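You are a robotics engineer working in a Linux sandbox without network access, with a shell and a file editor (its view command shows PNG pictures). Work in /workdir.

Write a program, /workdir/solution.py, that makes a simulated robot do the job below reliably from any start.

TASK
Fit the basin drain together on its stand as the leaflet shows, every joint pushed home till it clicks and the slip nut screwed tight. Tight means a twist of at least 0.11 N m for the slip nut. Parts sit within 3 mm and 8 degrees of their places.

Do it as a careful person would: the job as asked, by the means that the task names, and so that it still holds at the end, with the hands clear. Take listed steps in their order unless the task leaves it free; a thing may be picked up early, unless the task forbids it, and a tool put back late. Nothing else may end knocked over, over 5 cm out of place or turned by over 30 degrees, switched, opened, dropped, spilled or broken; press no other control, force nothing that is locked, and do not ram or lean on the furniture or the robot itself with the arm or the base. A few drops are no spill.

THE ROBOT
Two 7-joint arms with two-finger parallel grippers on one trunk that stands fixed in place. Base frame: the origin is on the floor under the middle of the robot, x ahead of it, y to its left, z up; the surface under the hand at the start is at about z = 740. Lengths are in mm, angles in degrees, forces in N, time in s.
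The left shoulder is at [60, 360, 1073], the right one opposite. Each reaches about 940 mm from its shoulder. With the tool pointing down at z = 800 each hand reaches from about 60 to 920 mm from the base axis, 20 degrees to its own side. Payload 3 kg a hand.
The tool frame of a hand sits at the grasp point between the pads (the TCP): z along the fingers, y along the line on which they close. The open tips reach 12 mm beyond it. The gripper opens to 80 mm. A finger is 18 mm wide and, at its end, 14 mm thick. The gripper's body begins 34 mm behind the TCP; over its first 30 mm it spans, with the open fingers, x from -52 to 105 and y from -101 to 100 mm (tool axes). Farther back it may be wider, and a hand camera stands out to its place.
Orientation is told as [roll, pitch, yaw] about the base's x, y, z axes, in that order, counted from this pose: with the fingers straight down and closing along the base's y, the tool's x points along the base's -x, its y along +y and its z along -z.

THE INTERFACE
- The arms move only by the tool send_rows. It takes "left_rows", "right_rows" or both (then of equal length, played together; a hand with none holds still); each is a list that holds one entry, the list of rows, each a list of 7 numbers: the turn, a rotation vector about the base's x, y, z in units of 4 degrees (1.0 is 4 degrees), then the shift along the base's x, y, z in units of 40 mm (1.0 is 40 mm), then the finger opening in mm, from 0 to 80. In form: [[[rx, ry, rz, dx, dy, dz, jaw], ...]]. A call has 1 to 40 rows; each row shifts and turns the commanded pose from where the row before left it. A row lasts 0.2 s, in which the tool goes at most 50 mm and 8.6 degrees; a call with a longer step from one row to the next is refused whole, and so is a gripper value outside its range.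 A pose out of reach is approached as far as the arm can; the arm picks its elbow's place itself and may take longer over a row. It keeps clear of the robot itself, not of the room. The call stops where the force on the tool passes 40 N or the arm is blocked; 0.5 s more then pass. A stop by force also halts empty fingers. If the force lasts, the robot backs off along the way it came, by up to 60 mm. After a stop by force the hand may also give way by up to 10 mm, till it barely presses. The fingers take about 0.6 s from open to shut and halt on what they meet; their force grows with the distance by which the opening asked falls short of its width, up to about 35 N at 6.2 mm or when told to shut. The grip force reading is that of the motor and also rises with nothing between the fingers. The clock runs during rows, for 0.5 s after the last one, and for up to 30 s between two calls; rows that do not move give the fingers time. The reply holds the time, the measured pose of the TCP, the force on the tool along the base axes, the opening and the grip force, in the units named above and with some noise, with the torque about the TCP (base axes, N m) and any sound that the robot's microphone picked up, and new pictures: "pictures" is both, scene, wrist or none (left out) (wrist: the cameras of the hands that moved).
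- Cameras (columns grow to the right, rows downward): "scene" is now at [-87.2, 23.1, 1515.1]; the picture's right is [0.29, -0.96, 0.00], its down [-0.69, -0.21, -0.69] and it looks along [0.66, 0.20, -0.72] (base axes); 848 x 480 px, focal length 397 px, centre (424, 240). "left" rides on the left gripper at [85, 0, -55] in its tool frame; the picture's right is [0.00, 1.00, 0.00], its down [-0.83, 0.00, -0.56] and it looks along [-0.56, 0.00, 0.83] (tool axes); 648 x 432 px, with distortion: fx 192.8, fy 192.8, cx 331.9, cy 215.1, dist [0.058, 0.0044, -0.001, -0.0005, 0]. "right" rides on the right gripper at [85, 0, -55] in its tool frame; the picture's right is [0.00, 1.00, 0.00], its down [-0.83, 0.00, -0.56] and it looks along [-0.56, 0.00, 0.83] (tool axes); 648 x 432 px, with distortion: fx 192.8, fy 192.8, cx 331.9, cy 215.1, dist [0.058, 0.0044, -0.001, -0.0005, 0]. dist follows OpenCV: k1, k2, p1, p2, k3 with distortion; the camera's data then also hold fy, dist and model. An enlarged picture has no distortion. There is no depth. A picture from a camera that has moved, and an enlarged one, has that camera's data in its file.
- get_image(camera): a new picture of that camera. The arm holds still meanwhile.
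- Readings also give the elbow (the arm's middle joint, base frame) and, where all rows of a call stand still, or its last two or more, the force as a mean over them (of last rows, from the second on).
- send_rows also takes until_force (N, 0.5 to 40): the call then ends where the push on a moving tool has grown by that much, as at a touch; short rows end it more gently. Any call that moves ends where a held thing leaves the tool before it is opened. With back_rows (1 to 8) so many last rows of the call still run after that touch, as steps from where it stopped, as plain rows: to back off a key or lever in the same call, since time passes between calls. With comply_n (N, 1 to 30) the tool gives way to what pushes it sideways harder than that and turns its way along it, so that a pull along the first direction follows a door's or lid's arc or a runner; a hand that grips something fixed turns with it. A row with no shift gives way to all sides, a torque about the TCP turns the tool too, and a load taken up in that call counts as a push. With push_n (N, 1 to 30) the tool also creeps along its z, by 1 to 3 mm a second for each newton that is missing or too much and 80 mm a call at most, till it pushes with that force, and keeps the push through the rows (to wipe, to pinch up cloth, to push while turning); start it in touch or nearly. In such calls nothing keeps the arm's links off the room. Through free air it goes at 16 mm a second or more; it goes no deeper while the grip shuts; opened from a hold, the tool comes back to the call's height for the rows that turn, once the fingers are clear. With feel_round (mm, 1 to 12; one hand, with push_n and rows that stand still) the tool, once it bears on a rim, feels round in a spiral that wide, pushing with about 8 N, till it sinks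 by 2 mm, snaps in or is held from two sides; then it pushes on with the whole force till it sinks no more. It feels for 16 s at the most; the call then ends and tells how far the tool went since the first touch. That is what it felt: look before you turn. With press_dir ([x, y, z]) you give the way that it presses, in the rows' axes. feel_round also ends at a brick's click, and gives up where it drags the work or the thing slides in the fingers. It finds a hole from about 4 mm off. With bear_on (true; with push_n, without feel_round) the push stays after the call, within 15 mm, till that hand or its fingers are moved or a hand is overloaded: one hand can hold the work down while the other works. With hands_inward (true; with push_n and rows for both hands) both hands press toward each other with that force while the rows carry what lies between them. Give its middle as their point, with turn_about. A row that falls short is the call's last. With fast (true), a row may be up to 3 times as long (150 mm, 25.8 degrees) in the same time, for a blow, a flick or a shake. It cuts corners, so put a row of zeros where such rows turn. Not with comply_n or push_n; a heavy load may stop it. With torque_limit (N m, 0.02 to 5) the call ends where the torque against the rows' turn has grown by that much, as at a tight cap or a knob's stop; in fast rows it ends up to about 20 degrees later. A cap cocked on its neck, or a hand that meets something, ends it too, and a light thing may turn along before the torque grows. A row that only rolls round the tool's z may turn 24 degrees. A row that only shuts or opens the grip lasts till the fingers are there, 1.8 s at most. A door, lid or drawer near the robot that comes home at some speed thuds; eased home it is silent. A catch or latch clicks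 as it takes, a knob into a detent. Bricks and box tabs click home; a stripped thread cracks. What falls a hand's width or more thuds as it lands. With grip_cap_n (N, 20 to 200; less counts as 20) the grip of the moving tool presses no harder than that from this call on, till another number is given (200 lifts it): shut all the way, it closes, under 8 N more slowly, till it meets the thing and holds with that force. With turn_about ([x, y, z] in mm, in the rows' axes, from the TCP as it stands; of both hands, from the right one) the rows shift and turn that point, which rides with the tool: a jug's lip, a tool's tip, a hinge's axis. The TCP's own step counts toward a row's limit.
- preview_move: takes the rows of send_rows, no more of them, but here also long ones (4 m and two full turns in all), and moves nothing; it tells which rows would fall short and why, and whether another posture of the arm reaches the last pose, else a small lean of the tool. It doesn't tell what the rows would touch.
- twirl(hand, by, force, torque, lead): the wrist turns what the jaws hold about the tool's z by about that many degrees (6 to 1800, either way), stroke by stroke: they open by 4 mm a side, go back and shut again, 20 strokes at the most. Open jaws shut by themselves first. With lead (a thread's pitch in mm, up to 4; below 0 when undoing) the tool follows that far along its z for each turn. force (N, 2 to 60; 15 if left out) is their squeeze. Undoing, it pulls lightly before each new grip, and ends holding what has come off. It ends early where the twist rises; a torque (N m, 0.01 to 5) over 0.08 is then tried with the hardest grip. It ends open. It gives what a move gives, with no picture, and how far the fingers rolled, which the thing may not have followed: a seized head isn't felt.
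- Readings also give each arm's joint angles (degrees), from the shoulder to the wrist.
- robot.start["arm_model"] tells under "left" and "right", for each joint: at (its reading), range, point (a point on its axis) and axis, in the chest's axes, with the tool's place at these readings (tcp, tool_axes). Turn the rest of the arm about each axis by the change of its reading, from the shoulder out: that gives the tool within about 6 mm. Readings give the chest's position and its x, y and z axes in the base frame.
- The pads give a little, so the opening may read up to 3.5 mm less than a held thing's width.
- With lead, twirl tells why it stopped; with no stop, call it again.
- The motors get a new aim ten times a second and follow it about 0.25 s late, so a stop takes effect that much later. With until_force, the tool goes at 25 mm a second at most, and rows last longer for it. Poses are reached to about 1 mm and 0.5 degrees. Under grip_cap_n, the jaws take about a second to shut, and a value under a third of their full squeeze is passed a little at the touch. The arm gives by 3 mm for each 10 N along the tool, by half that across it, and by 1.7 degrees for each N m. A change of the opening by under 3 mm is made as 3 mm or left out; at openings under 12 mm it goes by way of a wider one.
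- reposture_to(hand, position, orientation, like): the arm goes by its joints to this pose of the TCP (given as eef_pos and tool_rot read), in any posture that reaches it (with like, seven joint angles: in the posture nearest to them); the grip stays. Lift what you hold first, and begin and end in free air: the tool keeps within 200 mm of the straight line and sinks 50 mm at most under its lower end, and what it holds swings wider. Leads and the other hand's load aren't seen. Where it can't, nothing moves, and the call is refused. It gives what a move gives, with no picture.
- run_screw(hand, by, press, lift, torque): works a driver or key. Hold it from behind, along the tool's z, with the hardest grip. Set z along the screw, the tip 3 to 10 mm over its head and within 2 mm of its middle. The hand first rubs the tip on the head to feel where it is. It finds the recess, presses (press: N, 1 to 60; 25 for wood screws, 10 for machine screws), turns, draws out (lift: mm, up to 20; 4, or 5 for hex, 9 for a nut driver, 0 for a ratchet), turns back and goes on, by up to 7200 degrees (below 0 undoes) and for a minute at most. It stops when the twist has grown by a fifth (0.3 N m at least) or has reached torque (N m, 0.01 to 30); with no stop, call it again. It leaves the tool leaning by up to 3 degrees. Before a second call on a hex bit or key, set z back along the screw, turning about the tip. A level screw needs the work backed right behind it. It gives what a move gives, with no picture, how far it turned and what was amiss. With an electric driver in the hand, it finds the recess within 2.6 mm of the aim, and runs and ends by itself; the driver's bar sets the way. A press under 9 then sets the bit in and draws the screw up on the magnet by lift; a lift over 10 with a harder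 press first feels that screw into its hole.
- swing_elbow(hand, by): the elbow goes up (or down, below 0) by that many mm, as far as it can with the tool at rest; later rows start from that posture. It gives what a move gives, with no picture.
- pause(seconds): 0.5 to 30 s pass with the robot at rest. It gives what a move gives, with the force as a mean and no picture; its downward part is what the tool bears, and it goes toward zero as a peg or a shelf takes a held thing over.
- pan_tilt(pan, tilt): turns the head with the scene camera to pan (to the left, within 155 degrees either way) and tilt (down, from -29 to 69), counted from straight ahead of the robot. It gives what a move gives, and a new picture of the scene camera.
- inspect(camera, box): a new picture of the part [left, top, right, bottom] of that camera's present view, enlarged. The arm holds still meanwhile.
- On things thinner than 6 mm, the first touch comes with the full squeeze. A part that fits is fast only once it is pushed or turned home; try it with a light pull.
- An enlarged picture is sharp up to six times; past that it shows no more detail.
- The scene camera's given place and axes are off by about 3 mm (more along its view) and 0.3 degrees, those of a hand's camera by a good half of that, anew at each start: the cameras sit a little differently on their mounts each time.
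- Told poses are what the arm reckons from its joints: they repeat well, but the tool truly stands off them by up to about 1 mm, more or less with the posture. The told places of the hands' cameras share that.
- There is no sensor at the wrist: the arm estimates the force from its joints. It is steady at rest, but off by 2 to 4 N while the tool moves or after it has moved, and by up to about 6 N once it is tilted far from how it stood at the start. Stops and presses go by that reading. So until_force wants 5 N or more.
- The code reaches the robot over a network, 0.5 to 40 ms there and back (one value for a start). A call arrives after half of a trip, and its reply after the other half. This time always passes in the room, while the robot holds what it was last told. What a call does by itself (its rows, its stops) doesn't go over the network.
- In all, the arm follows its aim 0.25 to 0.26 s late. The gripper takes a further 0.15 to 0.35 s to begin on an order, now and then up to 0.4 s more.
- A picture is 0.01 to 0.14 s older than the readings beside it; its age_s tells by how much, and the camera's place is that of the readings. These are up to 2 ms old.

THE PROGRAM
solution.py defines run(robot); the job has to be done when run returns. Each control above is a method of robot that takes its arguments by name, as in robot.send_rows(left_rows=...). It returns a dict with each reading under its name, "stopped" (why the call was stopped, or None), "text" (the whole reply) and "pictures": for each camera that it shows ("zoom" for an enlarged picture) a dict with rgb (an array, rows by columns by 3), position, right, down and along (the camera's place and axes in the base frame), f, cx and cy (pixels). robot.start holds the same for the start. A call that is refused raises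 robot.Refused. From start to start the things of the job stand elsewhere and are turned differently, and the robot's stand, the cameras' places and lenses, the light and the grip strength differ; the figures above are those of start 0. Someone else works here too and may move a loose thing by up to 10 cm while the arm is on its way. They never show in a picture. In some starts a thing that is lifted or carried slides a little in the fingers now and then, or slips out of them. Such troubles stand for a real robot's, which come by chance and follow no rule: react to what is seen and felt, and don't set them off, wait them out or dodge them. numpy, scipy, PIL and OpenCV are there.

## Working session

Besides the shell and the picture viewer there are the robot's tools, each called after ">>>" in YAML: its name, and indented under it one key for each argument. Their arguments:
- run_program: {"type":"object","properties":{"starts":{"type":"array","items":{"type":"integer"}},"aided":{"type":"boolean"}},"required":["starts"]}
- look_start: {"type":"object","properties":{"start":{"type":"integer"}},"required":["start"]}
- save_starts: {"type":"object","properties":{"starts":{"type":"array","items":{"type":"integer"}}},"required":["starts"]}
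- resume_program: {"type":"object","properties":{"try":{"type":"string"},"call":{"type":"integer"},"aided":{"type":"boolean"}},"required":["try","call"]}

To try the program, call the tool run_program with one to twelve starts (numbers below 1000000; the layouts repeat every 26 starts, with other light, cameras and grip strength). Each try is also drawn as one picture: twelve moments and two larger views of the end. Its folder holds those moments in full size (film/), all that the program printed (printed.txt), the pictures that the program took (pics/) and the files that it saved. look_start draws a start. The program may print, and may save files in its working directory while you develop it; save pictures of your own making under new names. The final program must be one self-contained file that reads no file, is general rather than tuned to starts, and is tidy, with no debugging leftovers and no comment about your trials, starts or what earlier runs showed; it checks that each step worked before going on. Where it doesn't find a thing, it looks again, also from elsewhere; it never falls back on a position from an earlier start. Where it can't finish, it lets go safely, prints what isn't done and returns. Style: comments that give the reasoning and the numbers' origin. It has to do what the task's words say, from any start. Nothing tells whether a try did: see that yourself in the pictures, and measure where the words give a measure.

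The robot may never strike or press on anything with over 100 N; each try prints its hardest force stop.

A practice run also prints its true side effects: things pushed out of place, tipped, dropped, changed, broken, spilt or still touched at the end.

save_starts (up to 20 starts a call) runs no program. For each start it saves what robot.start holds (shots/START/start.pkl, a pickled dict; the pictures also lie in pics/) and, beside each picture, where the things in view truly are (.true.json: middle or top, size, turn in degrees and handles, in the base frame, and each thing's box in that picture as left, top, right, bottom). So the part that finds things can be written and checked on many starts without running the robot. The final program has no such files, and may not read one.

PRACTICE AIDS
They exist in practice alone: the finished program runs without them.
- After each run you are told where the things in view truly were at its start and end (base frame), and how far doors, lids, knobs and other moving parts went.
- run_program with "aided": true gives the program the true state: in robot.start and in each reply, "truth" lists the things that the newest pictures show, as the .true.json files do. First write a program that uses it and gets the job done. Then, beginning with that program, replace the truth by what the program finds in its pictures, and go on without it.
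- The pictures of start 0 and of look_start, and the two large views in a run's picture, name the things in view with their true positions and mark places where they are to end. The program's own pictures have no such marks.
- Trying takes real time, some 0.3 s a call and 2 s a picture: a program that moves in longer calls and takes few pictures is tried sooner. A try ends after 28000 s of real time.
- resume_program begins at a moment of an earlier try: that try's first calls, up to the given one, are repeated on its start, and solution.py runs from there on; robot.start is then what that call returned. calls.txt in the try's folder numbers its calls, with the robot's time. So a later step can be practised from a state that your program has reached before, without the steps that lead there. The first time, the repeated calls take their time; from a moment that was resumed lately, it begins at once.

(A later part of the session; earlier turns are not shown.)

```bash
cd /workdir; ls; ls dev; cat dev/a_geom.py
```

```text
dev
pics
runs
shots
solution.py
start0
a_geom.py
b_arm.py
basic.py
g1.py
g2.py
g3.py
g4.py
g5.py
g6.py
geo0.py
last.sh
m.png
m0.png
m1.png
m2.png
mk.sh
mont.py
o1.png
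o2.png
o3.png
o4.png
summ.py
t_arm.py
x1.py
x2.py
x3.py
x4.py
x5.py
"""Fit the basin drain together on its stand, in the order of the leaflet.

Lengths are in mm, angles in degrees, forces in N.  A pose is a 4 x 4 matrix in the base frame.
"""
import cv2
import numpy as np
from scipy.spatial.transform import Rotation

EX, EY, EZ = np.eye(3)
BENCH_Z = 740.0
TOOL_DOWN = np.diag([-1.0, 1.0, -1.0])  # the tool's axes at roll = pitch = yaw = 0


# ------------------------------------------------------------------------------------------ poses

def pose(R=np.eye(3), p=(0.0, 0.0, 0.0)):
    T = np.eye(4)
    T[:3, :3], T[:3, 3] = R, p
    return T


def shift(p):
    return pose(p=p)


def turn(axis, angle, about=np.zeros(3)):
    R = Rotation.from_rotvec(np.asarray(axis) * angle, degrees=True).as_matrix()
    return pose(R, about - R @ about)


def moved(T, d):
    """T (one pose or many) shifted by d in the base frame."""
    T = T.copy()
    T[..., :3, 3] += d
    return T


def place(T, P):
    """The points P, given in the frame T (one pose or many), in the base frame."""
    return P @ np.swapaxes(T[..., :3, :3], -1, -2) + T[..., None, :3, 3]


def unit(v):
    return v / (np.linalg.norm(v, axis=-1, keepdims=True) + 1e-12)


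def square_to(a):
    """Two unit vectors square to a and to each other."""
    u = unit(np.cross(a, EX if abs(a[0]) < 0.9 else EY))
    return u, np.cross(a, u)


def between(a, b):
    return float(np.degrees(np.arctan2(np.linalg.norm(np.cross(a, b)), a @ b)))


def gap(A, B):
    """The shift and the rotation vector that take the pose A to B."""
    return B[:3, 3] - A[:3, 3], Rotation.from_matrix(B[:3, :3] @ A[:3, :3].T).as_rotvec(degrees=True)


def heading(v):
    return float(np.degrees(np.arctan2(v[1], v[0])))


inv = np.linalg.inv
norm = np.linalg.norm


# ----------------------------------------------------------------------------------------- shapes

class Shape:
    """A union of cylinders and boxes, with the edges that a camera can see on it."""

    def __init__(self):
        self.rods = np.zeros((0, 8))   # middle, axis, half length, radius
        self.boxes = []                # pose, half sizes
        self.edges = np.zeros((0, 6))  # a point on a sharp edge, the edge's direction
        self.limbs = np.zeros((0, 7))  # a point on the axis of a round stretch, that axis, radius

    def ring(self, middle, axis, radius):
        t = np.linspace(0, 2 * np.pi, int(max(10, 1.5 * radius)), endpoint=False)
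        u, v = square_to(axis)
        out = np.outer(np.cos(t), u) + np.outer(np.sin(t), v)
        self.edges = np.vstack([self.edges, np.hstack([middle + radius * out, np.cross(axis, out)])])
        return self

    def line(self, a, b, step=8.0):
        n = max(2, int(norm(b - a) / step))
        points = a + np.outer((np.arange(n) + 0.5) / n, b - a)
        self.edges = np.vstack([self.edges, np.hstack([points, np.tile(unit(b - a), (n, 1))])])
        return self

    def tube(self, axis, start, end, radius, at=(0.0, 0.0, 0.0), rims=True, bore=None):
        """A cylinder along axis through the point at; bore is the radius of its open ends."""
        at = np.array(at, float)
        self.rods = np.vstack([self.rods, [*(at + axis * (start + end) / 2), *axis, (end - start) / 2, radius]])
        n = max(1, int((end - start) / 4))
        for s in start + (end - start) * (np.arange(n) + 0.5) / n:
            self.limbs = np.vstack([self.limbs, [*(at + axis * s), *axis, radius]])
        for s in (start, end):
            for r in (rims and radius, bore):
                if r:
                    self.ring(at + axis * s, axis, r)
        return self

    def bend(self, middle, u, v, sweep, angle, radius):
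        """A pipe on an arc of radius sweep that starts at middle + sweep * u and turns toward v."""
        def station(t):
            return middle + sweep * (np.cos(t) * u + np.sin(t) * v), np.cos(t) * v - np.sin(t) * u

        for t in np.radians(np.arange(7.5, angle, 15.0)):  # thinner, so as not to hide the true outline
            p, a = station(t)
            self.rods = np.vstack([self.rods, [*p, *a, 0.14 * sweep, radius - 0.5]])
        for t in np.radians(np.arange(3.0, angle, 6.0)):
            p, a = station(t)
            self.limbs = np.vstack([self.limbs, [*p, *a, radius]])
        return self

    def box(self, low, high, frame=np.eye(4)):
        low, high = np.array(low, float), np.array(high, float)
        self.boxes = self.boxes + [(frame @ shift((low + high) / 2), (high - low) / 2)]
        return self

    def at(self, T):
        """This shape, put at the pose T."""
        s = Shape()
        for name in ('rods', 'edges', 'limbs'):
            a = getattr(self, name)
            setattr(s, name, np.hstack([place(T, a[:, :3]), a[:, 3:6] @ T[:3, :3].T, a[:, 6:]]))
        s.boxes = [(T @ B, half) for B, half in self.boxes]
        return s

    def __add__(self, other):
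        s = Shape()
        for name in ('rods', 'edges', 'limbs'):
            setattr(s, name, np.vstack([getattr(self, name), getattr(other, name)]))
        s.boxes = self.boxes + other.boxes
        return s

    def hulls(self, n=16):
        """For each cylinder and box, points whose convex hull it is."""
        t = np.linspace(0, 2 * np.pi, n, endpoint=False)
        out = []
        for rod in self.rods:
            u, v = square_to(rod[3:6])
            circle = rod[:3] + rod[7] * (np.outer(np.cos(t), u) + np.outer(np.sin(t), v))
            out.append(np.vstack([circle - rod[3:6] * rod[6], circle + rod[3:6] * rod[6]]))
        signs = np.array([[i, j, k] for i in (-1, 1) for j in (-1, 1) for k in (-1, 1)])
        return out + [place(B, signs * half) for B, half in self.boxes]

    def skin(self):
        """Points spread over the surface."""
        return np.vstack(self.hulls(10))

    def distance(self, P):
        """How far the points P (n x 3) lie outside the shape; below 0 inside."""
        d = np.full(len(P), 1e3)
        if len(self.rods):
            c, a = self.rods[:, :3], self.rods[:, 3:6]
            z = P @ a.T - (c * a).sum(1)
            out = np.sqrt(np.maximum((P * P).sum(1)[:, None] - 2 * P @ c.T + (c * c).sum(1) - z * z, 0)) - self.rods[:, 7]
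            z = np.abs(z) - self.rods[:, 6]
            d = (np.hypot(np.maximum(out, 0), np.maximum(z, 0)) + np.minimum(np.maximum(out, z), 0)).min(1)
        for B, half in self.boxes:
            q = np.abs((P - B[:3, 3]) @ B[:3, :3]) - half
            d = np.minimum(d, norm(np.maximum(q, 0), axis=1) + np.minimum(q.max(1), 0))
        return d

    def hides(self, P, eye):
        """Which of the points P the shape hides from the eye (0.2 mm is pared off, so not its own edges)."""
        ray = eye - P
        hidden = np.zeros(len(P), bool)
        if len(self.rods):
            a, half, r = self.rods[:, 3:6], self.rods[:, 6] - 0.2, self.rods[:, 7] - 0.2
            w = P[:, None] - self.rods[:, :3]
            z, dz = (w * a).sum(2), ray @ a.T + 1e-9
            A = (ray * ray).sum(1)[:, None] - dz * dz + 1e-9
            B = (w * ray[:, None]).sum(2) - z * dz
            disc = B * B - A * ((w * w).sum(2) - z * z - r * r)
            root = np.sqrt(np.maximum(disc, 0))
            t0, t1 = (-half - z) / dz, (half - z) / dz
            enter = np.maximum(np.maximum((-B - root) / A, np.minimum(t0, t1)), 0)
            leave = np.minimum(np.minimum((-B + root) / A, np.maximum(t0, t1)), 1)
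            hidden = ((disc > 0) & (enter < leave)).any(1)
        for B, half in self.boxes:
            q, d = (P - B[:3, 3]) @ B[:3, :3], ray @ B[:3, :3] + 1e-9
            t0, t1 = (0.2 - half - q) / d, (half - 0.2 - q) / d
            hidden |= np.maximum(np.minimum(t0, t1).max(1), 0) < np.minimum(np.maximum(t0, t1).min(1), 1)
        return hidden

    def outline(self, eye):
        """The edge points seen from the eye, and at each the direction across its edge and the line of sight."""
        c, a, r = self.limbs[:, :3], self.limbs[:, 3:6], self.limbs[:, 6:]
        w = eye - c
        w = w - a * (w * a).sum(1, keepdims=True)
        k = np.minimum(r / (norm(w, axis=1, keepdims=True) + 1e-9), 1)
        toward, side = k * unit(w), np.sqrt(1 - k * k) * np.cross(a, unit(w))
        sharp = self.edges[:, :3]
        P = np.vstack([sharp, c + r * (toward + side), c + r * (toward - side)])
        across = np.vstack([unit(np.cross(self.edges[:, 3:], sharp - eye)), toward + side, toward - side])
        seen = ~self.hides(P, eye)
        return P[seen], across[seen]


# ------------------------------------------------------------------------------------------ parts
# All sizes were measured in enlarged pictures of the hands' cameras.

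HUB, SOCKET = 28.3, 18.0  # a fitting's outer radius, and how deep a pipe sits in it


class Part:
    """shape and rests (its ways to lie or stand, as rotations) are in the part's own frame.

    holds: where the pads can take it, as (point, axis, width).  A round part looks the same when
    spun about its z, a reversible one also when turned end for end.
    """

    def __init__(self, shape, colour, holds, rests, is_round=True, reversible=False):
        self.shape, self.colour, self.holds = shape, colour, holds
        self.is_round, self.reversible = is_round, reversible
        self.skin = shape.skin()
        self.middle = (self.skin.min(0) + self.skin.max(0)) / 2
        self.size = float(norm(self.skin - self.middle, axis=1).max())
        self.rests = []
        for rest in rests:  # with its middle over the origin and its lowest point at z = 0
            low = min(place(rest, h)[:, 2].min() for h in shape.hulls(48))
            x, y, _ = rest[:3, :3] @ self.middle
            self.rests.append(shift([-x, -y, -low]) @ rest)


UPRIGHT, UPSIDE_DOWN, ON_SIDE, ON_OTHER_SIDE = np.eye(4), turn(EX, 180), turn(EX, 90), turn(EX, -90)


def make_pipe(length, colour):
    h = length / 2
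    shape = Shape().tube(EZ, -h, h, 24.0, bore=20.0).ring(-8 * EZ, EZ, 24.05).ring(8 * EZ, EZ, 24.05)
    spots = sorted({side * (h - back) for side in (-1, 1) for back in (13, 22, 34) if back < h})
    return Part(shape, colour, [(z * EZ, EZ, 48.0) for z in spots], [UPRIGHT, ON_SIDE], reversible=True)


def make_tee():
    """z runs up the stack and x along the branch, which sweeps down into it, as the leaflet's arrow does."""
    shape = Shape().tube(EZ, -33, 33, 25.5, rims=False).bend(np.array([40.0, 0, -32]), EZ, -EX, 39.2, 90, 24.1)
    shape.tube(EZ, -55, -33, HUB).tube(EZ, 33, 55, HUB).tube(EX, 40, 62, HUB, at=7.2 * EZ)
    shape.ring(-55 * EZ, EZ, 24.6).ring(55 * EZ, EZ, 24.6).ring(np.array([62, 0, 7.2]), EX, 24.6)
    holds = [(z * EZ, EZ, 2 * HUB) for z in (45, 49, -45)] + [(np.array([52, 0, 7.2]), EX, 2 * HUB)]
    return Part(shape, 'black', holds, [UPRIGHT, ON_SIDE, ON_OTHER_SIDE, UPSIDE_DOWN, turn(EY, 90)], is_round=False)


def make_trap():
    """The origin is the middle of the outlet's mouth, x leads into it, z is up when it is fitted."""
    down, up = 49.3 * EX, 117.0 * EX
    shape = Shape().tube(EX, 0, 21.7, HUB).ring(np.zeros(3), EX, 24.6)
    shape.bend(np.array([20.6, 0, -28.7]), EZ, EX, 28.7, 90, 24.2).tube(EZ, -70.2, -28.7, 24.2, at=down, rims=False)
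    shape.tube(EZ, -69.5, -55.5, 27.9, at=down).bend(np.array([83.15, 0, -70.2]), -EX, -EZ, 33.85, 180, 24.2)
    shape.tube(EZ, -70.2, -43.8, 24.2, at=up, rims=False).tube(EZ, -43.8, -22.1, HUB, at=up).ring(up - 22.1 * EZ, EZ, 24.6)
    return Part(shape, 'black', [(10 * EX, EX, 2 * HUB)], [ON_OTHER_SIDE, ON_SIDE], is_round=False)


def make_stand():
    """The origin lies on the bench under the flange, x runs along the board."""
    shape = Shape().tube(EZ, 20.5, 26, 51.8).tube(EZ, 26, 47, 28.5).ring(47 * EZ, EZ, 24.3)
    for x, y in ((30, 30), (30, -30), (-30, 30), (-30, -30)):
        shape.ring(np.array([x, y, 27.0]), EZ, 5.3)
    shape.box([-70, -65, 0], [275, 65, 20])
    corners = np.array([[-70, -65, 20], [275, -65, 20], [275, 65, 20], [-70, 65, 20.0]])
    for a, b in zip(corners, np.roll(corners, 1, 0)):
        shape.line(a, b)
    return Part(shape, 'black', [], [UPRIGHT], is_round=False)


ANY_WAY = [UPRIGHT, UPSIDE_DOWN, ON_SIDE]
PARTS = {
    'stand': make_stand(),
    'medium pipe': make_pipe(76, 'yellow'),
    'tee': make_tee(),
    'long pipe': make_pipe(100, 'blue'),
    'trap': make_trap(),
    'adapter': Part(Shape().tube(EZ, 0, 21, 23.2).tube(EZ, 21, 33.6, 27.4).tube(EZ, 33.6, 46, 21.4).ring(46 * EZ, EZ, 16.3),
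                    'black', [(30 * EZ, EZ, 54.8)], ANY_WAY),
    'tailpiece': Part(Shape().tube(EZ, -55, 55, 16.0, bore=13.7), 'chrome',
                      [(z * EZ, EZ, 32.0) for z in (-40, -25, 25, 40)], [UPRIGHT, ON_SIDE], reversible=True),
    'slip nut': Part(Shape().tube(EZ, 0, 15.8, 26.7).ring(15.8 * EZ, EZ, 16.7), 'white',
                     [(z * EZ, EZ, 54.0) for z in (2, 8, 13)], ANY_WAY),
    'short pipe': make_pipe(58, 'green'),
    'cap': Part(Shape().tube(EZ, 0, 19.5, 27.6), 'orange', [(z * EZ, EZ, 55.2) for z in (6, 13)], ANY_WAY),
}

# The leaflet is a 420 x 297 sheet that leans back on an easel; the origin is the middle of its foot.
LEAFLET_LEAN = turn(EY, 27)
LEAFLET = Shape().box([0, -210, 0], [60, 210, 297], LEAFLET_LEAN).box([60, -210, 0], [193, 210, 110])
```

```bash
cd /workdir/dev; cat b_arm.py; cat basic.py; cat mk.sh last.sh
```

```text
# ------------------------------------------------------------------------------------------- arms

def hand_balls(opening):
    """The hand as balls (x, y, z, radius) in the tool frame; the first 12 are the pads.

    The sizes come from pictures of one hand taken by the other.  The radii include the room wanted:
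    about 1.5 mm at the fingers and 4 mm elsewhere.
    """
    w = opening / 2
    pads = [(x, s * (w + y), z, r) for s in (-1, 1)
            for x, y, z, r in [(x, 7.5, z, 8.0) for x in (-3, 3) for z in (0, 7)] + [(-7, 7.5, 11, 3.5), (7, 7.5, 11, 3.5)]]
    links = [(x, s * (w + y), z, 9.0) for s in (-1, 1) for x in (-3, 3) for y, z in ((14, -11), (20, -20), (20, -30))]
    palm = [(x, y, -40, 10.0) for x in (-12, 0, 12) for y in np.linspace(-96, 96, 17)]
    body = [(0, y, z, 25.0) for y in np.linspace(-84, 84, 7) for z in (-62, -92)]
    camera = [(92, 0, -66, 26.0), (68, 0, -78, 13.0), (46, 0, -86, 13.0)]
    back = [(-41, y, z, 15.0) for y in (-5, 5) for z in (-54, -71)]
    wrist = [(0, 0, z, 52.0) for z in range(-140, -280, -32)] + [(0, y, -132, 32.0) for y in (-64, 64)]
    return np.array(pads + links + palm + body + camera + back + wrist, float)


PADS = 12


def hand_shape(opening):
    """What of the hand stands in its camera's way, in the tool frame."""
    w = opening / 2
    shape = Shape().box([-19, -103, -110], [19, 103, -32.5])
    for s in (-1, 1):
        shape.box([-10.5, min(s * w, s * (w + 16.5)), -6.5], [10.5, max(s * w, s * (w + 16.5)), 14.5])
        shape.box([-12, min(s * (w + 7), s * (w + 28)), -34], [12, max(s * (w + 7), s * (w + 28)), -5])
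    return shape


class Arm:
    """The kinematics of one arm, from robot.start['arm_model'].  Everything works on many postures at once."""

    def __init__(self, model, chest):
        self.zero = np.radians(model['at'])
        self.limits = np.array(model['range'], float)
        self.limits += [5, -5]
        self.limits[3, 0] = 36  # the elbow is stretched at 27 degrees, and the arm feels little there
        self.axes = unit(np.array(model['axis'], float)) @ chest[:3, :3].T
        self.points = place(chest, np.array(model['point'], float))
        self.tool = chest @ pose(Rotation.from_matrix(np.array(model['tool_axes']).T).as_matrix(), model['tcp'])
        self.skew = np.array([np.cross(a, -np.eye(3)) for a in self.axes])

    def chain(self, Q):
        """The tool's poses, and each joint's axis and a point on it."""
        n = len(Q)
        R, t = np.tile(np.eye(3), (n, 1, 1)), np.zeros((n, 3))
        axes, points = np.empty((n, 7, 3)), np.empty((n, 7, 3))
        for i, a in enumerate((np.radians(Q) - self.zero).T[:, :, None, None]):
            axes[:, i], points[:, i] = R @ self.axes[i], R @ self.points[i] + t
            R = R @ (np.eye(3) + np.sin(a) * self.skew[i] + (1 - np.cos(a)) * (self.skew[i] @ self.skew[i]))
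            t = points[:, i] - R @ self.points[i]
        T = np.tile(np.eye(4), (n, 1, 1))
        T[:, :3, :3], T[:, :3, 3] = R, t
        return T @ self.tool, axes, points

    def strain(self, Q):
        """How awkward postures are (near a joint's end, elbow swung out or stretched), and the slope of that."""
        low = np.maximum(self.limits[:, 0] + 25 - Q, 0) / 25
        high = np.maximum(Q - self.limits[:, 1] + 25, 0) / 25
        weight = np.array([0, 0, 1 / 60, 0, 1 / 200, 0, 0]) ** 2
        return (low ** 2 + high ** 2 + weight * Q ** 2).sum(1), 2 * (high - low) / 25 + 2 * weight * Q

    def solve(self, goals, near=None):
        """Elbow-up postures for the tool poses goals, and which of them truly get there.

        With near, the postures that follow on from those; else the least strained ones.
        """
        if near is None:
            Q = np.tile([0.0, 20, 0, 110, 0, 60, 0], (len(goals), 1))
            wrist = goals[:, :3, 3] - 200 * goals[:, :3, 2] - self.points[0]
            facing = heading(self.chain(Q[:1])[0][0, :3, 3] - self.points[0])
            Q[:, 0] = (np.degrees(np.arctan2(wrist[:, 1], wrist[:, 0])) - facing) * self.axes[0, 2]
            T, axes, _ = self.chain(Q)
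            M = np.swapaxes(T[:, :3, :3], 1, 2) @ goals[:, :3, :3]
            roll = np.degrees(np.arctan2(M[:, 1, 0] - M[:, 0, 1], M[:, 0, 0] + M[:, 1, 1]))
            Q[:, 6] = roll * np.sign((axes[:, 6] * T[:, :3, 2]).sum(1))
        else:
            Q = np.broadcast_to(near, (len(goals), 7)).astype(float)
        rounds = 36 if near is None else 14
        for i in range(rounds + 1):
            T, axes, points = self.chain(Q)
            miss = np.hstack([(goals[:, :3, 3] - T[:, :3, 3]) / 250,
                              Rotation.from_matrix(goals[:, :3, :3] @ np.swapaxes(T[:, :3, :3], 1, 2)).as_rotvec()])
            if i == rounds:
                return Q, (norm(miss[:, :3], axis=1) < 1.0 / 250) & (norm(miss[:, 3:], axis=1) < 0.006)
            J = np.concatenate([np.cross(axes, T[:, None, :3, 3] - points) / 250, axes], 2)
            ease = np.zeros_like(Q)
            if near is None and 6 < i < rounds - 5:  # the spare freedom goes to easing the strain
                ease = np.radians(np.clip(-250 * self.strain(Q)[1], -8, 8))
            for _ in range(2):  # the second time without the joints that would run into their ends
                rest = miss - (J * ease[:, :, None]).sum(1)
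                step = np.degrees(ease + (J @ np.linalg.solve(np.swapaxes(J, 1, 2) @ J + 2e-3 * np.eye(6), rest[..., None]))[..., 0])
                free = ~((Q <= self.limits[:, 0]) & (step < 0) | (Q >= self.limits[:, 1]) & (step > 0))
                if free.all():
                    break
                J, ease = J * free[:, :, None], ease * free
            Q = Q + step / np.maximum(np.abs(step).max(1, keepdims=True) / 25, 1)
            if near is None and i <= 6:  # the last joint may go round either way
                middle = self.limits[6].mean()
                Q[:, 6] = (Q[:, 6] - middle + 180) % 360 - 180 + middle
                Q[:, :6] = np.clip(Q[:, :6], *self.limits[:6].T)
            else:
                Q = np.clip(Q, *self.limits.T)

    def balls(self, Q):
        """The tool's poses, and the upper arm, forearm and wrist as balls (with 10 mm of room)."""
        T, axes, p = self.chain(Q)
        shoulder, elbow, wrist = p[:, 1], p[:, 3], p[:, 5]
        forearm = wrist + axes[:, 4] * np.sign(((elbow - wrist) * axes[:, 4]).sum(1, keepdims=True)) * 384
        spots = [((shoulder + p[:, 2]) / 2, 80), (p[:, 2], 80), (elbow + 45 * axes[:, 3], 85), (elbow - 45 * axes[:, 3], 85)]
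        spots += [(forearm + (wrist - forearm) * s, 72) for s in (0.0, 0.2, 0.4)]
        spots += [(forearm + (wrist - forearm) * s + side * out * axes[:, 5], 62)
                  for s, out in ((0.6, 45), (0.8, 70), (1.0, 75)) for side in (-1, 1)]
        spots += [(wrist, 66)]
        return T, np.stack([np.hstack([c, np.full((len(Q), 1), r)]) for c, r in spots], 1)
import numpy as np, pickle
from scipy.spatial.transform import Rotation as Rot
R0=np.diag([-1.,1,-1])
def rpy2R(r): return Rot.from_euler('xyz',r,degrees=True).as_matrix()@R0
def R2rpy(R): return Rot.from_matrix(R@R0).as_euler('xyz',degrees=True)
class B:
    def __init__(s,robot):
        s.r=robot; s.st=dict(robot.start); s.jaw={h:min(80,s.st[h+'_grip_width']) for h in('left','right')}
        s.n=0
    def up(s,r):
        s.st.update(r); return r
    def pose(s,h): return np.array(s.st[h+'_eef_pos'],float), rpy2R(s.st[h+'_tool_rot'])
    def show(s,h,tag=''):
        st=s.st
        print(tag,h,'t',st.get('t'),'p',st[h+'_eef_pos'],'rot',st[h+'_tool_rot'],'F',st[h+'_ft_force'],'M',st[h+'_moment'],'w',st[h+'_grip_width'],'gf',st[h+'_grip_force'],'q',st[h+'_joint angles'],'STOP',st['stopped'])
    def rows(s,h,rows,**k):
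        k.setdefault('pictures','none')
        return s.up(s.r.send_rows(**{h+'_rows':[rows]},**k))
    def go(s,h,p,R=None,jaw=None,v=35,w=7,**k):
        p0,Ra=s.pose(h)
        if R is None: R=Ra
        if np.shape(R)==(3,): R=rpy2R(R)
        if jaw is not None: s.jaw[h]=jaw
        d=np.array(p,float)-p0; rv=Rot.from_matrix(R@Ra.T).as_rotvec(degrees=True)
        n=int(max(1,np.ceil(np.linalg.norm(d)/v),np.ceil(np.linalg.norm(rv)/w)))
        row=[*map(float,rv/4/n),*map(float,d/40/n),float(s.jaw[h])]
        while n>0:
            r=s.rows(h,[row]*min(n,40),**k); n-=40
            if r['stopped']: break
        return r
    def grip(s,h,j,n=1,**k):
        s.jaw[h]=j
        return s.rows(h,[[0,0,0,0,0,0,j]]*n,**k)
    def campose(s,h):
        p,R=s.pose(h)
        return p+R@[85,0,-55], R@np.array([[0,1,0],[-.8274,0,-.5617],[-.5617,0,.8274]]).T
    def zoom(s,cam,pt,rad):
        if cam=='scene':
            c=s.r.start['pictures']['scene']; pos=c['position']; Rc=np.array([c['right'],c['down'],c['along']]).T; f,cx,cy=c['f'],c['cx'],c['cy']; W,H=848,480
        else:
            pos,Rc=s.campose(cam); c=s.r.start['pictures'][cam]; f,cx,cy=c['f'],c['cx'],c['cy']; W,H=648,432
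        q=(np.array(pt)-pos)@Rc; u=cx+f*q[0]/q[2]; v=cy+f*q[1]/q[2]; r=f*rad/q[2]
        box=[int(max(0,u-r)),int(max(0,v-r)),int(min(W,u+r)),int(min(H,v+r))]
        r=s.r.inspect(camera=cam,box=box); s.st['truth']=r.get('truth')
        return r['pictures']['zoom']
    def T(s): return {t['name']:t for t in s.st['truth']}
    def tr(s,*n):
        t=s.T(); print('      ',' | '.join('%s %s %s %s'%(k,t[k]['centre'],t[k]['yaw'],t[k]['tilt']) for k in t if any(x in k for x in n)))
    def sh(s,h,r,tag=''):
        st=s.st; known=('t:','left_','right_','chest','head','left joints','right joints','stops so far')
        print(tag,'t',st['t'],'p',st[h+'_eef_pos'],st[h+'_tool_rot'],'F',st[h+'_ft_force'],'M',st[h+'_moment'],'w',st[h+'_grip_width'],st[h+'_grip_force'],[l for l in r['text'].split('\n') if not l.startswith(known)])
    def rp(s,h,p,R,like=None):
        if np.shape(R)==(3,): R=rpy2R(R)
        k={} if like is None else dict(like=like)
        r=s.up(s.r.reposture_to(hand=h,position=list(map(float,p)),orientation=list(map(float,R2rpy(R))),**k))
        if r['stopped']: print('RP STOP',r['stopped'])
        return r
    def fine(s,h,p,R=None):
        s.go(h,p,R,v=12,w=4); return s.go(h,p,R)
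    def fit(s,h,d,tag,names,fs=(20,28),feel=4):
        d=[float(x) for x in d]; j=s.jaw[h]; z=[[0,0,0,0,0,0,j]]
        r=s.rows(h,z*5,push_n=8,feel_round=feel,press_dir=d); s.sh(h,r,tag+' feel'); s.tr(*names)
        for f in fs:
            if 'snap' in r['text'] or 'click' in r['text'].replace('at a brick',''): break
            r=s.rows(h,z*8,push_n=f,press_dir=d); s.sh(h,r,tag+' push%d'%f); s.tr(*names)
        r=s.rows(h,z*8,push_n=1,press_dir=d); s.sh(h,r,tag+' relax'); s.tr(*names)
def frame(z,y):
    z=np.array(z,float); z/=np.linalg.norm(z); y=np.array(y,float); y-=z*(y@z); y/=np.linalg.norm(y); return np.array([np.cross(y,z),y,z]).T
def hd(a): return np.array([np.cos(np.radians(a)),np.sin(np.radians(a)),0])
UP=np.array([0,0,1.])
def standf(b):
    s=b.T()['drain stand']; X=hd(s['yaw']); o=np.array(s['centre'])-102.5*X; o[2]=740; return o,X,np.cross(UP,X)
#!/bin/bash
# usage: mk.sh files... -> solution.py
cd /workdir/dev; cat "$@" > ../solution.py
#!/bin/bash
d=$(ls -d /workdir/runs/* | tail -1); echo $d; tail -1 $d/calls.txt; cut -c1-${1:-330} $d/printed.txt
```

View /workdir/start0/pics/000_scene.png

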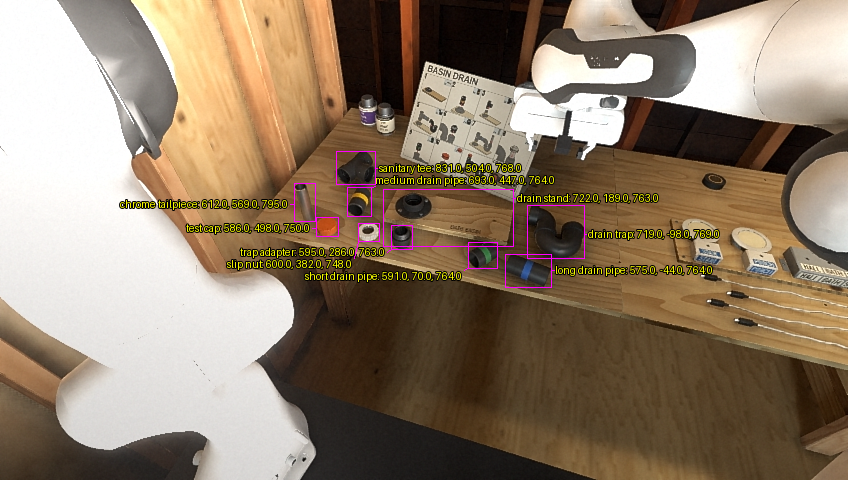

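```bash
cd /workdir/dev; cat x5.py; cat summ.py; cat t_arm.py; ls ../runs ../runs/* | head -80; python3 summ.py | head -60
```

```text
def run(robot):
    b=B(robot); h='left'; t=b.T(); o,X,Y=standf(b)
    b.rp('right',[450,-250,1080],[0,0,0])
    m=t['medium drain pipe']; a=hd(m['yaw']-90); c=np.array(m['centre'])-a*24
    R=frame(a*np.sin(np.radians(55))-UP*np.cos(np.radians(55)),np.cross(a,UP)); print(R[:,0])
    b.rp(h,c+[-60,0,130],R); b.go(h,c-R[:,2]*60,R); b.show(h); b.fine(h,c,R); b.sh(h,b.grip(h,0),'grip'); b.tr('medium')
    b.go(h,c+[0,0,140]); b.tr('medium')
    R=frame(hd(-20)*np.sin(np.radians(35))-UP*np.cos(np.radians(35)),hd(70)); print(R[:,0])
    b.rp(h,o+UP*(47+62+40),R); b.show(h); b.tr('medium','stand'); b.zoom(h,o+UP*90,90)
    b.fine(h,o+UP*(47+62+2),R); b.tr('medium','stand')
    b.fit(h,-UP,'med',('medium','stand'))
    b.grip(h,80); p,R=b.pose(h); b.go(h,p-R[:,2]*40); b.go(h,p+[0,0,120])
    # tee
    m=b.T()['sanitary tee']; a=hd(m['yaw']); c=np.array(m['centre'])-16.8*a+UP*49
    R=frame(-UP,np.cross(UP,a))
    b.rp(h,c+UP*90,R); b.zoom(h,c-UP*40,90); b.fine(h,c,R); b.sh(h,b.grip(h,0),'grip'); b.tr('tee')
    b.go(h,c+UP*150)
    o,X,Y=standf(b); X3=Rot.from_euler('z',4,degrees=True).apply(X); R=frame(-UP,np.cross(UP,X3))
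    b.go(h,o+UP*(105+104+40),R); b.zoom(h,o+UP*150,110); b.fine(h,o+UP*(105+104+2),R); b.tr('tee','medium','stand')
    b.fit(h,-UP,'tee',('tee','medium','stand'))
    b.grip(h,80); b.tr('tee'); b.grip(h,0,pictures='both')
import pickle, json
for s in range(28):
    st=pickle.load(open(f'shots/{s}/start.pkl','rb'))
    print('---',s, st['left_eef_pos'], st['left_tool_rot'], st['right_eef_pos'], st['right_tool_rot'], st['head pan, tilt'], st['chest position'])
    th={}
    for c in ['scene','left','right']:
        for t in json.load(open(f'shots/{s}/pics/000_{c}.true.json'))['things']:
            th.setdefault(t['name'],t)
    for n in sorted(th):
        t=th[n]
        print('   %-20s'%n, t['centre'], t['size'], t['yaw'], t['tilt'], t['foot_top_z'])
exec(open('a_geom.py').read()+open('b_arm.py').read())
import pickle,time
st=pickle.load(open('../shots/2/start.pkl','rb'))
chest=pose(np.array(st['chest axes']).T,st['chest position'])
A={h:Arm(st['arm_model'][h],chest) for h in('left','right')}
def P(p,r): return pose(Rotation.from_euler('xyz',r,degrees=True).as_matrix()@TOOL_DOWN,p)
data=[('left',[727.0, 478.1, 937.1],[-0.1, 29.8, 0.0],[-7.6, 57.0, -2.2, 47.6, -2.8, 104.9, -9.3]),
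('left',[515.0, 296.1, 866.8],[-0.1, -24.5, 0.2],[48.2, 11.8, -47.6, 155.5, -42.1, -11.1, 46.5]),
('left',[523.1, 299.0, 846.6],[-0.1, 54.7, 173.0],[88.0, -75.8, -110.3, 153.7, -163.4, 49.2, -90.9]),
('left',[700.0, 449.9, 900.0],[0.1, -45.1, 29.9],[30.5, 34.9, -29.2, 125.2, 43.8, -17.0, -5.2]),
('right',[559.8, -37.1, 1129.9],[-0.1, -55.8, 90.2],[12.1, -1.4, 9.6, 121.8, 67.0, 57.0, -106.9]),
('right',[735.7, -72.2, 929.1],[0.1, -0.2, -80.1],[31.2, 42.2, -11.0, 77.9, 8.1, 60.7, 99.1])]
np.set_printoptions(precision=1,suppress=True)
for h,p,r,q in data:
    T=A[h].chain(np.array([q]))[0][0]; print(gap(T,P(p,r)), A[h].solve(P(p,r)[None]))
rng=np.random.default_rng(0)
for h in A:
    Q=rng.uniform([-50,0,-30,45,-100,0,-195],[50,60,30,150,100,160,105],(500,7)); T=A[h].chain(Q)[0]; T=T[T[:,2,2]<.1]
    t=time.time(); q,ok=A[h].solve(T); print(len(T),ok.mean(),time.time()-t,np.percentile(A[h].strain(q[ok])[0],[50,90,99]))
for n,p in PARTS.items(): print(n,p.middle,round(p.size),len(p.shape.rods),len(p.shape.edges),[r[2,3].round(1) for r in p.rests])
../runs:
003_start2
004_start2
005_start2
006_start9
007_start9
008_start2
009_start20

../runs/003_start2:
calls.txt
film
film.png
pics
printed.txt
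solution.py

../runs/004_start2:
calls.txt
film
film.png
leaf.png
leaf1.png
leaf2.png
leaf3.png
leaf4.png
parts1.png
parts2.png
pics
printed.txt
solution.py

../runs/005_start2:
calls.txt
film
film.png
pics
printed.txt
solution.py

../runs/006_start9:
calls.txt
film
film.png
pics
printed.txt
solution.py

../runs/007_start9:
calls.txt
film
film.png
printed.txt
solution.py

../runs/008_start2:
calls.txt
film
film.png
pics
printed.txt
solution.py

../runs/009_start20:
calls.txt
film
film.png
pics
printed.txt
solution.pyTraceback (most recent call last):
  File "/workdir/dev/summ.py", line 3, in <module>
    st=pickle.load(open(f'shots/{s}/start.pkl','rb'))
                   ~~~~^^^^^^^^^^^^^^^^^^^^^^^^^^^^^
FileNotFoundError: [Errno 2] No such file or directory: 'shots/0/start.pkl'
```

```bash
cd /workdir; python3 - <<'E'
import pickle, json
for s in range(26):
    th={}
    for c in ['scene','left','right']:
        for t in json.load(open(f'shots/{s}/pics/000_{c}.true.json'))['things']:
            th.setdefault(t['name'],t)
    ab={'drain stand':'ST','medium drain pipe':'M','sanitary tee':'T','long drain pipe':'L','drain trap':'TR','trap adapter':'A','chrome tailpiece':'TL','slip nut':'N','short drain pipe':'S','test cap':'C'}
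    print(s,' '.join('%s(%d,%d,%d|%d)'%(ab[n],*th[n]['centre'],th[n]['yaw'] or 0) if n in th else ab[n]+'?' for n in ab), [n for n in th if n not in ab])
print(th['drain trap'])
E
```

```text
0 ST(722,189,763|-89) M(693,447,764|127) T(831,504,768|-105) L(575,-44,764|169) TR(719,-98,769|179) A(595,286,763|104) TL(612,569,795|152) N(600,382,748|31) S(591,70,764|52) C(586,498,750|-79) []
1 ST(754,287,763|-84) M(693,536,764|-23) T(808,552,768|-36) L(582,30,764|-136) TR(774,-24,769|-175) A(571,360,763|-67) TL(588,522,795|72) N(654,679,748|-38) S(577,166,764|102) C(767,724,750|80) []
2 ST(751,185,763|-87) M(551,190,764|-167) T(700,478,768|165) L(597,23,764|22) TR(746,-133,769|-178) A(612,296,763|156) TL(582,522,795|-103) N(590,386,748|-119) S(606,-108,764|163) C(604,630,750|-135) []
3 ST(725,187,763|-90) M(709,478,764|172) T(597,419,768|-179) L(604,213,764|122) TR(677,-102,769|161) A(616,308,763|-93) TL(873,174,795|-13) N(843,404,748|-107) S(608,55,769|-89) C(724,575,750|33) []
4 ST(744,172,763|-88) M(663,557,764|147) T(872,476,768|109) L(577,-93,764|128) TR(732,-144,769|-176) A(596,291,763|117) TL(765,448,795|-174) N(626,399,748|145) S(594,47,764|102) C(575,543,750|-84) []
5 ST(735,180,763|-84) M(594,553,764|-174) T(703,490,768|96) L(584,-119,764|33) TR(730,-130,769|-178) A(590,191,763|-56) TL(775,403,795|110) N(591,326,748|-67) S(596,52,764|76) C(695,621,750|-13) []
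6 ST(743,175,763|-94) M(597,305,764|35) T(864,442,768|87) L(572,58,764|29) TR(746,-111,769|171) A(599,173,763|-102) TL(750,483,795|-68) N(656,407,748|84) S(576,-42,764|43) C(562,443,750|-141) []
7 ST(725,187,763|-90) M(630,517,764|122) T(785,426,768|9) L(574,25,764|-31) TR(731,-119,769|-166) A(590,290,763|39) TL(610,631,795|22) N(594,377,748|-80) S(593,165,764|-63) C(775,562,750|-31) []
8 ST(725,188,763|-90) M(606,362,764|-33) T(831,389,768|173) L(573,-89,764|170) TR(740,-127,769|-162) A(607,256,763|-92) TL(741,400,795|176) N(653,517,748|-69) S(598,74,764|69) C(843,501,750|-84) []
9 ST(741,183,763|-93) M(600,392,778|-75) T(837,448,768|53) L(598,20,764|44) TR(712,-146,769|-177) A(612,262,763|-121) TL(667,410,795|30) N(661,497,748|-6) S(588,169,764|-102) C(693,589,750|10) []
10 ST(768,233,763|-97) M(548,551,764|56) T(665,503,768|2) L(622,15,764|-20) TR(791,-81,769|160) A(571,256,763|143) TL(769,465,795|-137) N(855,532,748|113) S(593,163,764|166) C(624,650,750|28) []
11 ST(831,182,763|-112) M(632,345,778|-74) T(707,574,768|109) L(632,9,764|22) TR(798,-139,769|-149) A(658,253,763|-81) TL(765,441,795|156) N(897,447,748|111) S(627,125,764|-123) C(668,423,750|83) []
12 ST(791,182,763|-92) M(667,262,764|64) T(812,450,768|85) L(665,-114,764|-72) TR(837,-118,769|-157) A(650,3,763|123) TL(726,545,795|174) N(676,430,748|-129) S(640,159,764|109) C(634,550,750|31) ['lead plug']
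13 ST(754,206,763|-91) M(614,335,764|141) T(789,451,795|8) L(621,20,764|134) TR(766,-91,769|-165) A(603,227,763|-168) TL(600,522,795|16) N(777,624,748|72) S(541,64,764|9) C(602,428,750|-177) []
14 ST(805,219,763|-103) M(595,420,764|117) T(806,543,768|-76) L(621,8,790|-99) TR(781,-105,769|-180) A(647,212,763|-99) TL(697,507,795|91) N(651,327,748|114) S(652,101,764|163) C(661,616,750|166) []
15 ST(777,198,763|-97) M(684,530,764|-91) T(808,559,768|-39) L(625,24,790|-76) TR(783,-119,769|146) A(604,219,763|-44) TL(763,439,795|119) N(600,461,748|3) S(588,132,764|-180) C(631,343,750|161) []
16 ST(823,186,763|-82) M(672,340,764|-67) T(800,477,768|-122) L(608,24,764|52) TR(758,-139,769|177) A(688,244,763|-99) TL(888,616,795|35) N(761,635,748|-137) S(667,150,764|-138) C(670,440,750|134) []
17 ST(774,184,763|-72) M(602,331,778|-108) T(711,468,768|-152) L(579,-39,764|-50) TR(767,-113,769|161) A(590,221,763|-37) TL(843,485,795|1) N(592,446,748|145) S(600,101,764|122) C(751,636,750|-45) ['lead plug']
18 ST(729,179,763|-90) M(698,525,764|-33) T(746,418,795|18) L(614,259,764|-156) TR(694,-130,769|174) A(568,481,763|135) TL(814,537,795|-96) N(596,364,748|-86) S(605,75,764|157) C(596,626,750|-115) ['leaflet']
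19 ST(742,227,763|-80) M(577,362,764|0) T(835,577,768|105) L(561,-30,764|-155) TR(810,-135,769|-156) A(590,247,763|-79) TL(593,559,795|-57) N(605,486,748|-152) S(580,150,764|131) C(700,517,750|133) []
20 ST(772,202,763|-107) M(601,293,764|83) T(713,432,795|-1) L(589,45,764|-170) TR(753,-122,769|-176) A(593,442,763|-17) TL(869,421,795|-178) N(618,545,748|156) S(594,203,764|13) C(715,638,750|-74) []
21 ST(739,251,763|-78) M(591,223,764|-169) T(822,562,768|-19) L(570,104,764|-160) TR(718,-90,769|168) A(575,327,763|132) TL(590,407,795|157) N(603,598,748|-1) S(571,-7,764|110) C(691,581,750|82) ['lead plug']
22 ST(752,182,763|-86) M(578,344,764|59) T(777,446,768|14) L(570,-19,764|11) TR(782,-128,769|157) A(605,231,763|-50) TL(753,563,795|144) N(614,567,748|-94) S(626,61,769|-108) C(626,431,750|-9) []
23 ST(768,182,763|-82) M(706,636,764|107) T(749,435,795|-25) L(589,-54,764|-29) TR(753,-117,769|176) A(646,472,763|-90) TL(666,534,795|-83) N(819,539,748|41) S(610,177,764|-145) C(615,273,750|75) []
24 ST(772,177,763|-90) M(635,367,764|161) T(856,453,768|58) L(576,-17,764|-111) TR(743,-101,769|169) A(651,259,763|-137) TL(573,448,795|-27) N(643,527,748|10) S(585,117,764|153) C(905,579,750|95) []
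25 ST(775,188,763|-90) M(643,315,764|168) T(863,452,768|-113) L(630,55,764|-135) TR(720,-109,769|164) A(668,200,763|90) TL(894,567,795|139) N(668,433,748|125) S(650,135,769|-90) C(706,526,750|-19) []
{'name': 'drain trap', 'centre': [720.0, -109.0, 769.0], 'size': [158.0, 57.0, 146.0], 'yaw': 164.0, 'tilt': 90, 'foot_top_z': [740.0, 797.0], 'box': [455, 231, 491, 253]}
```

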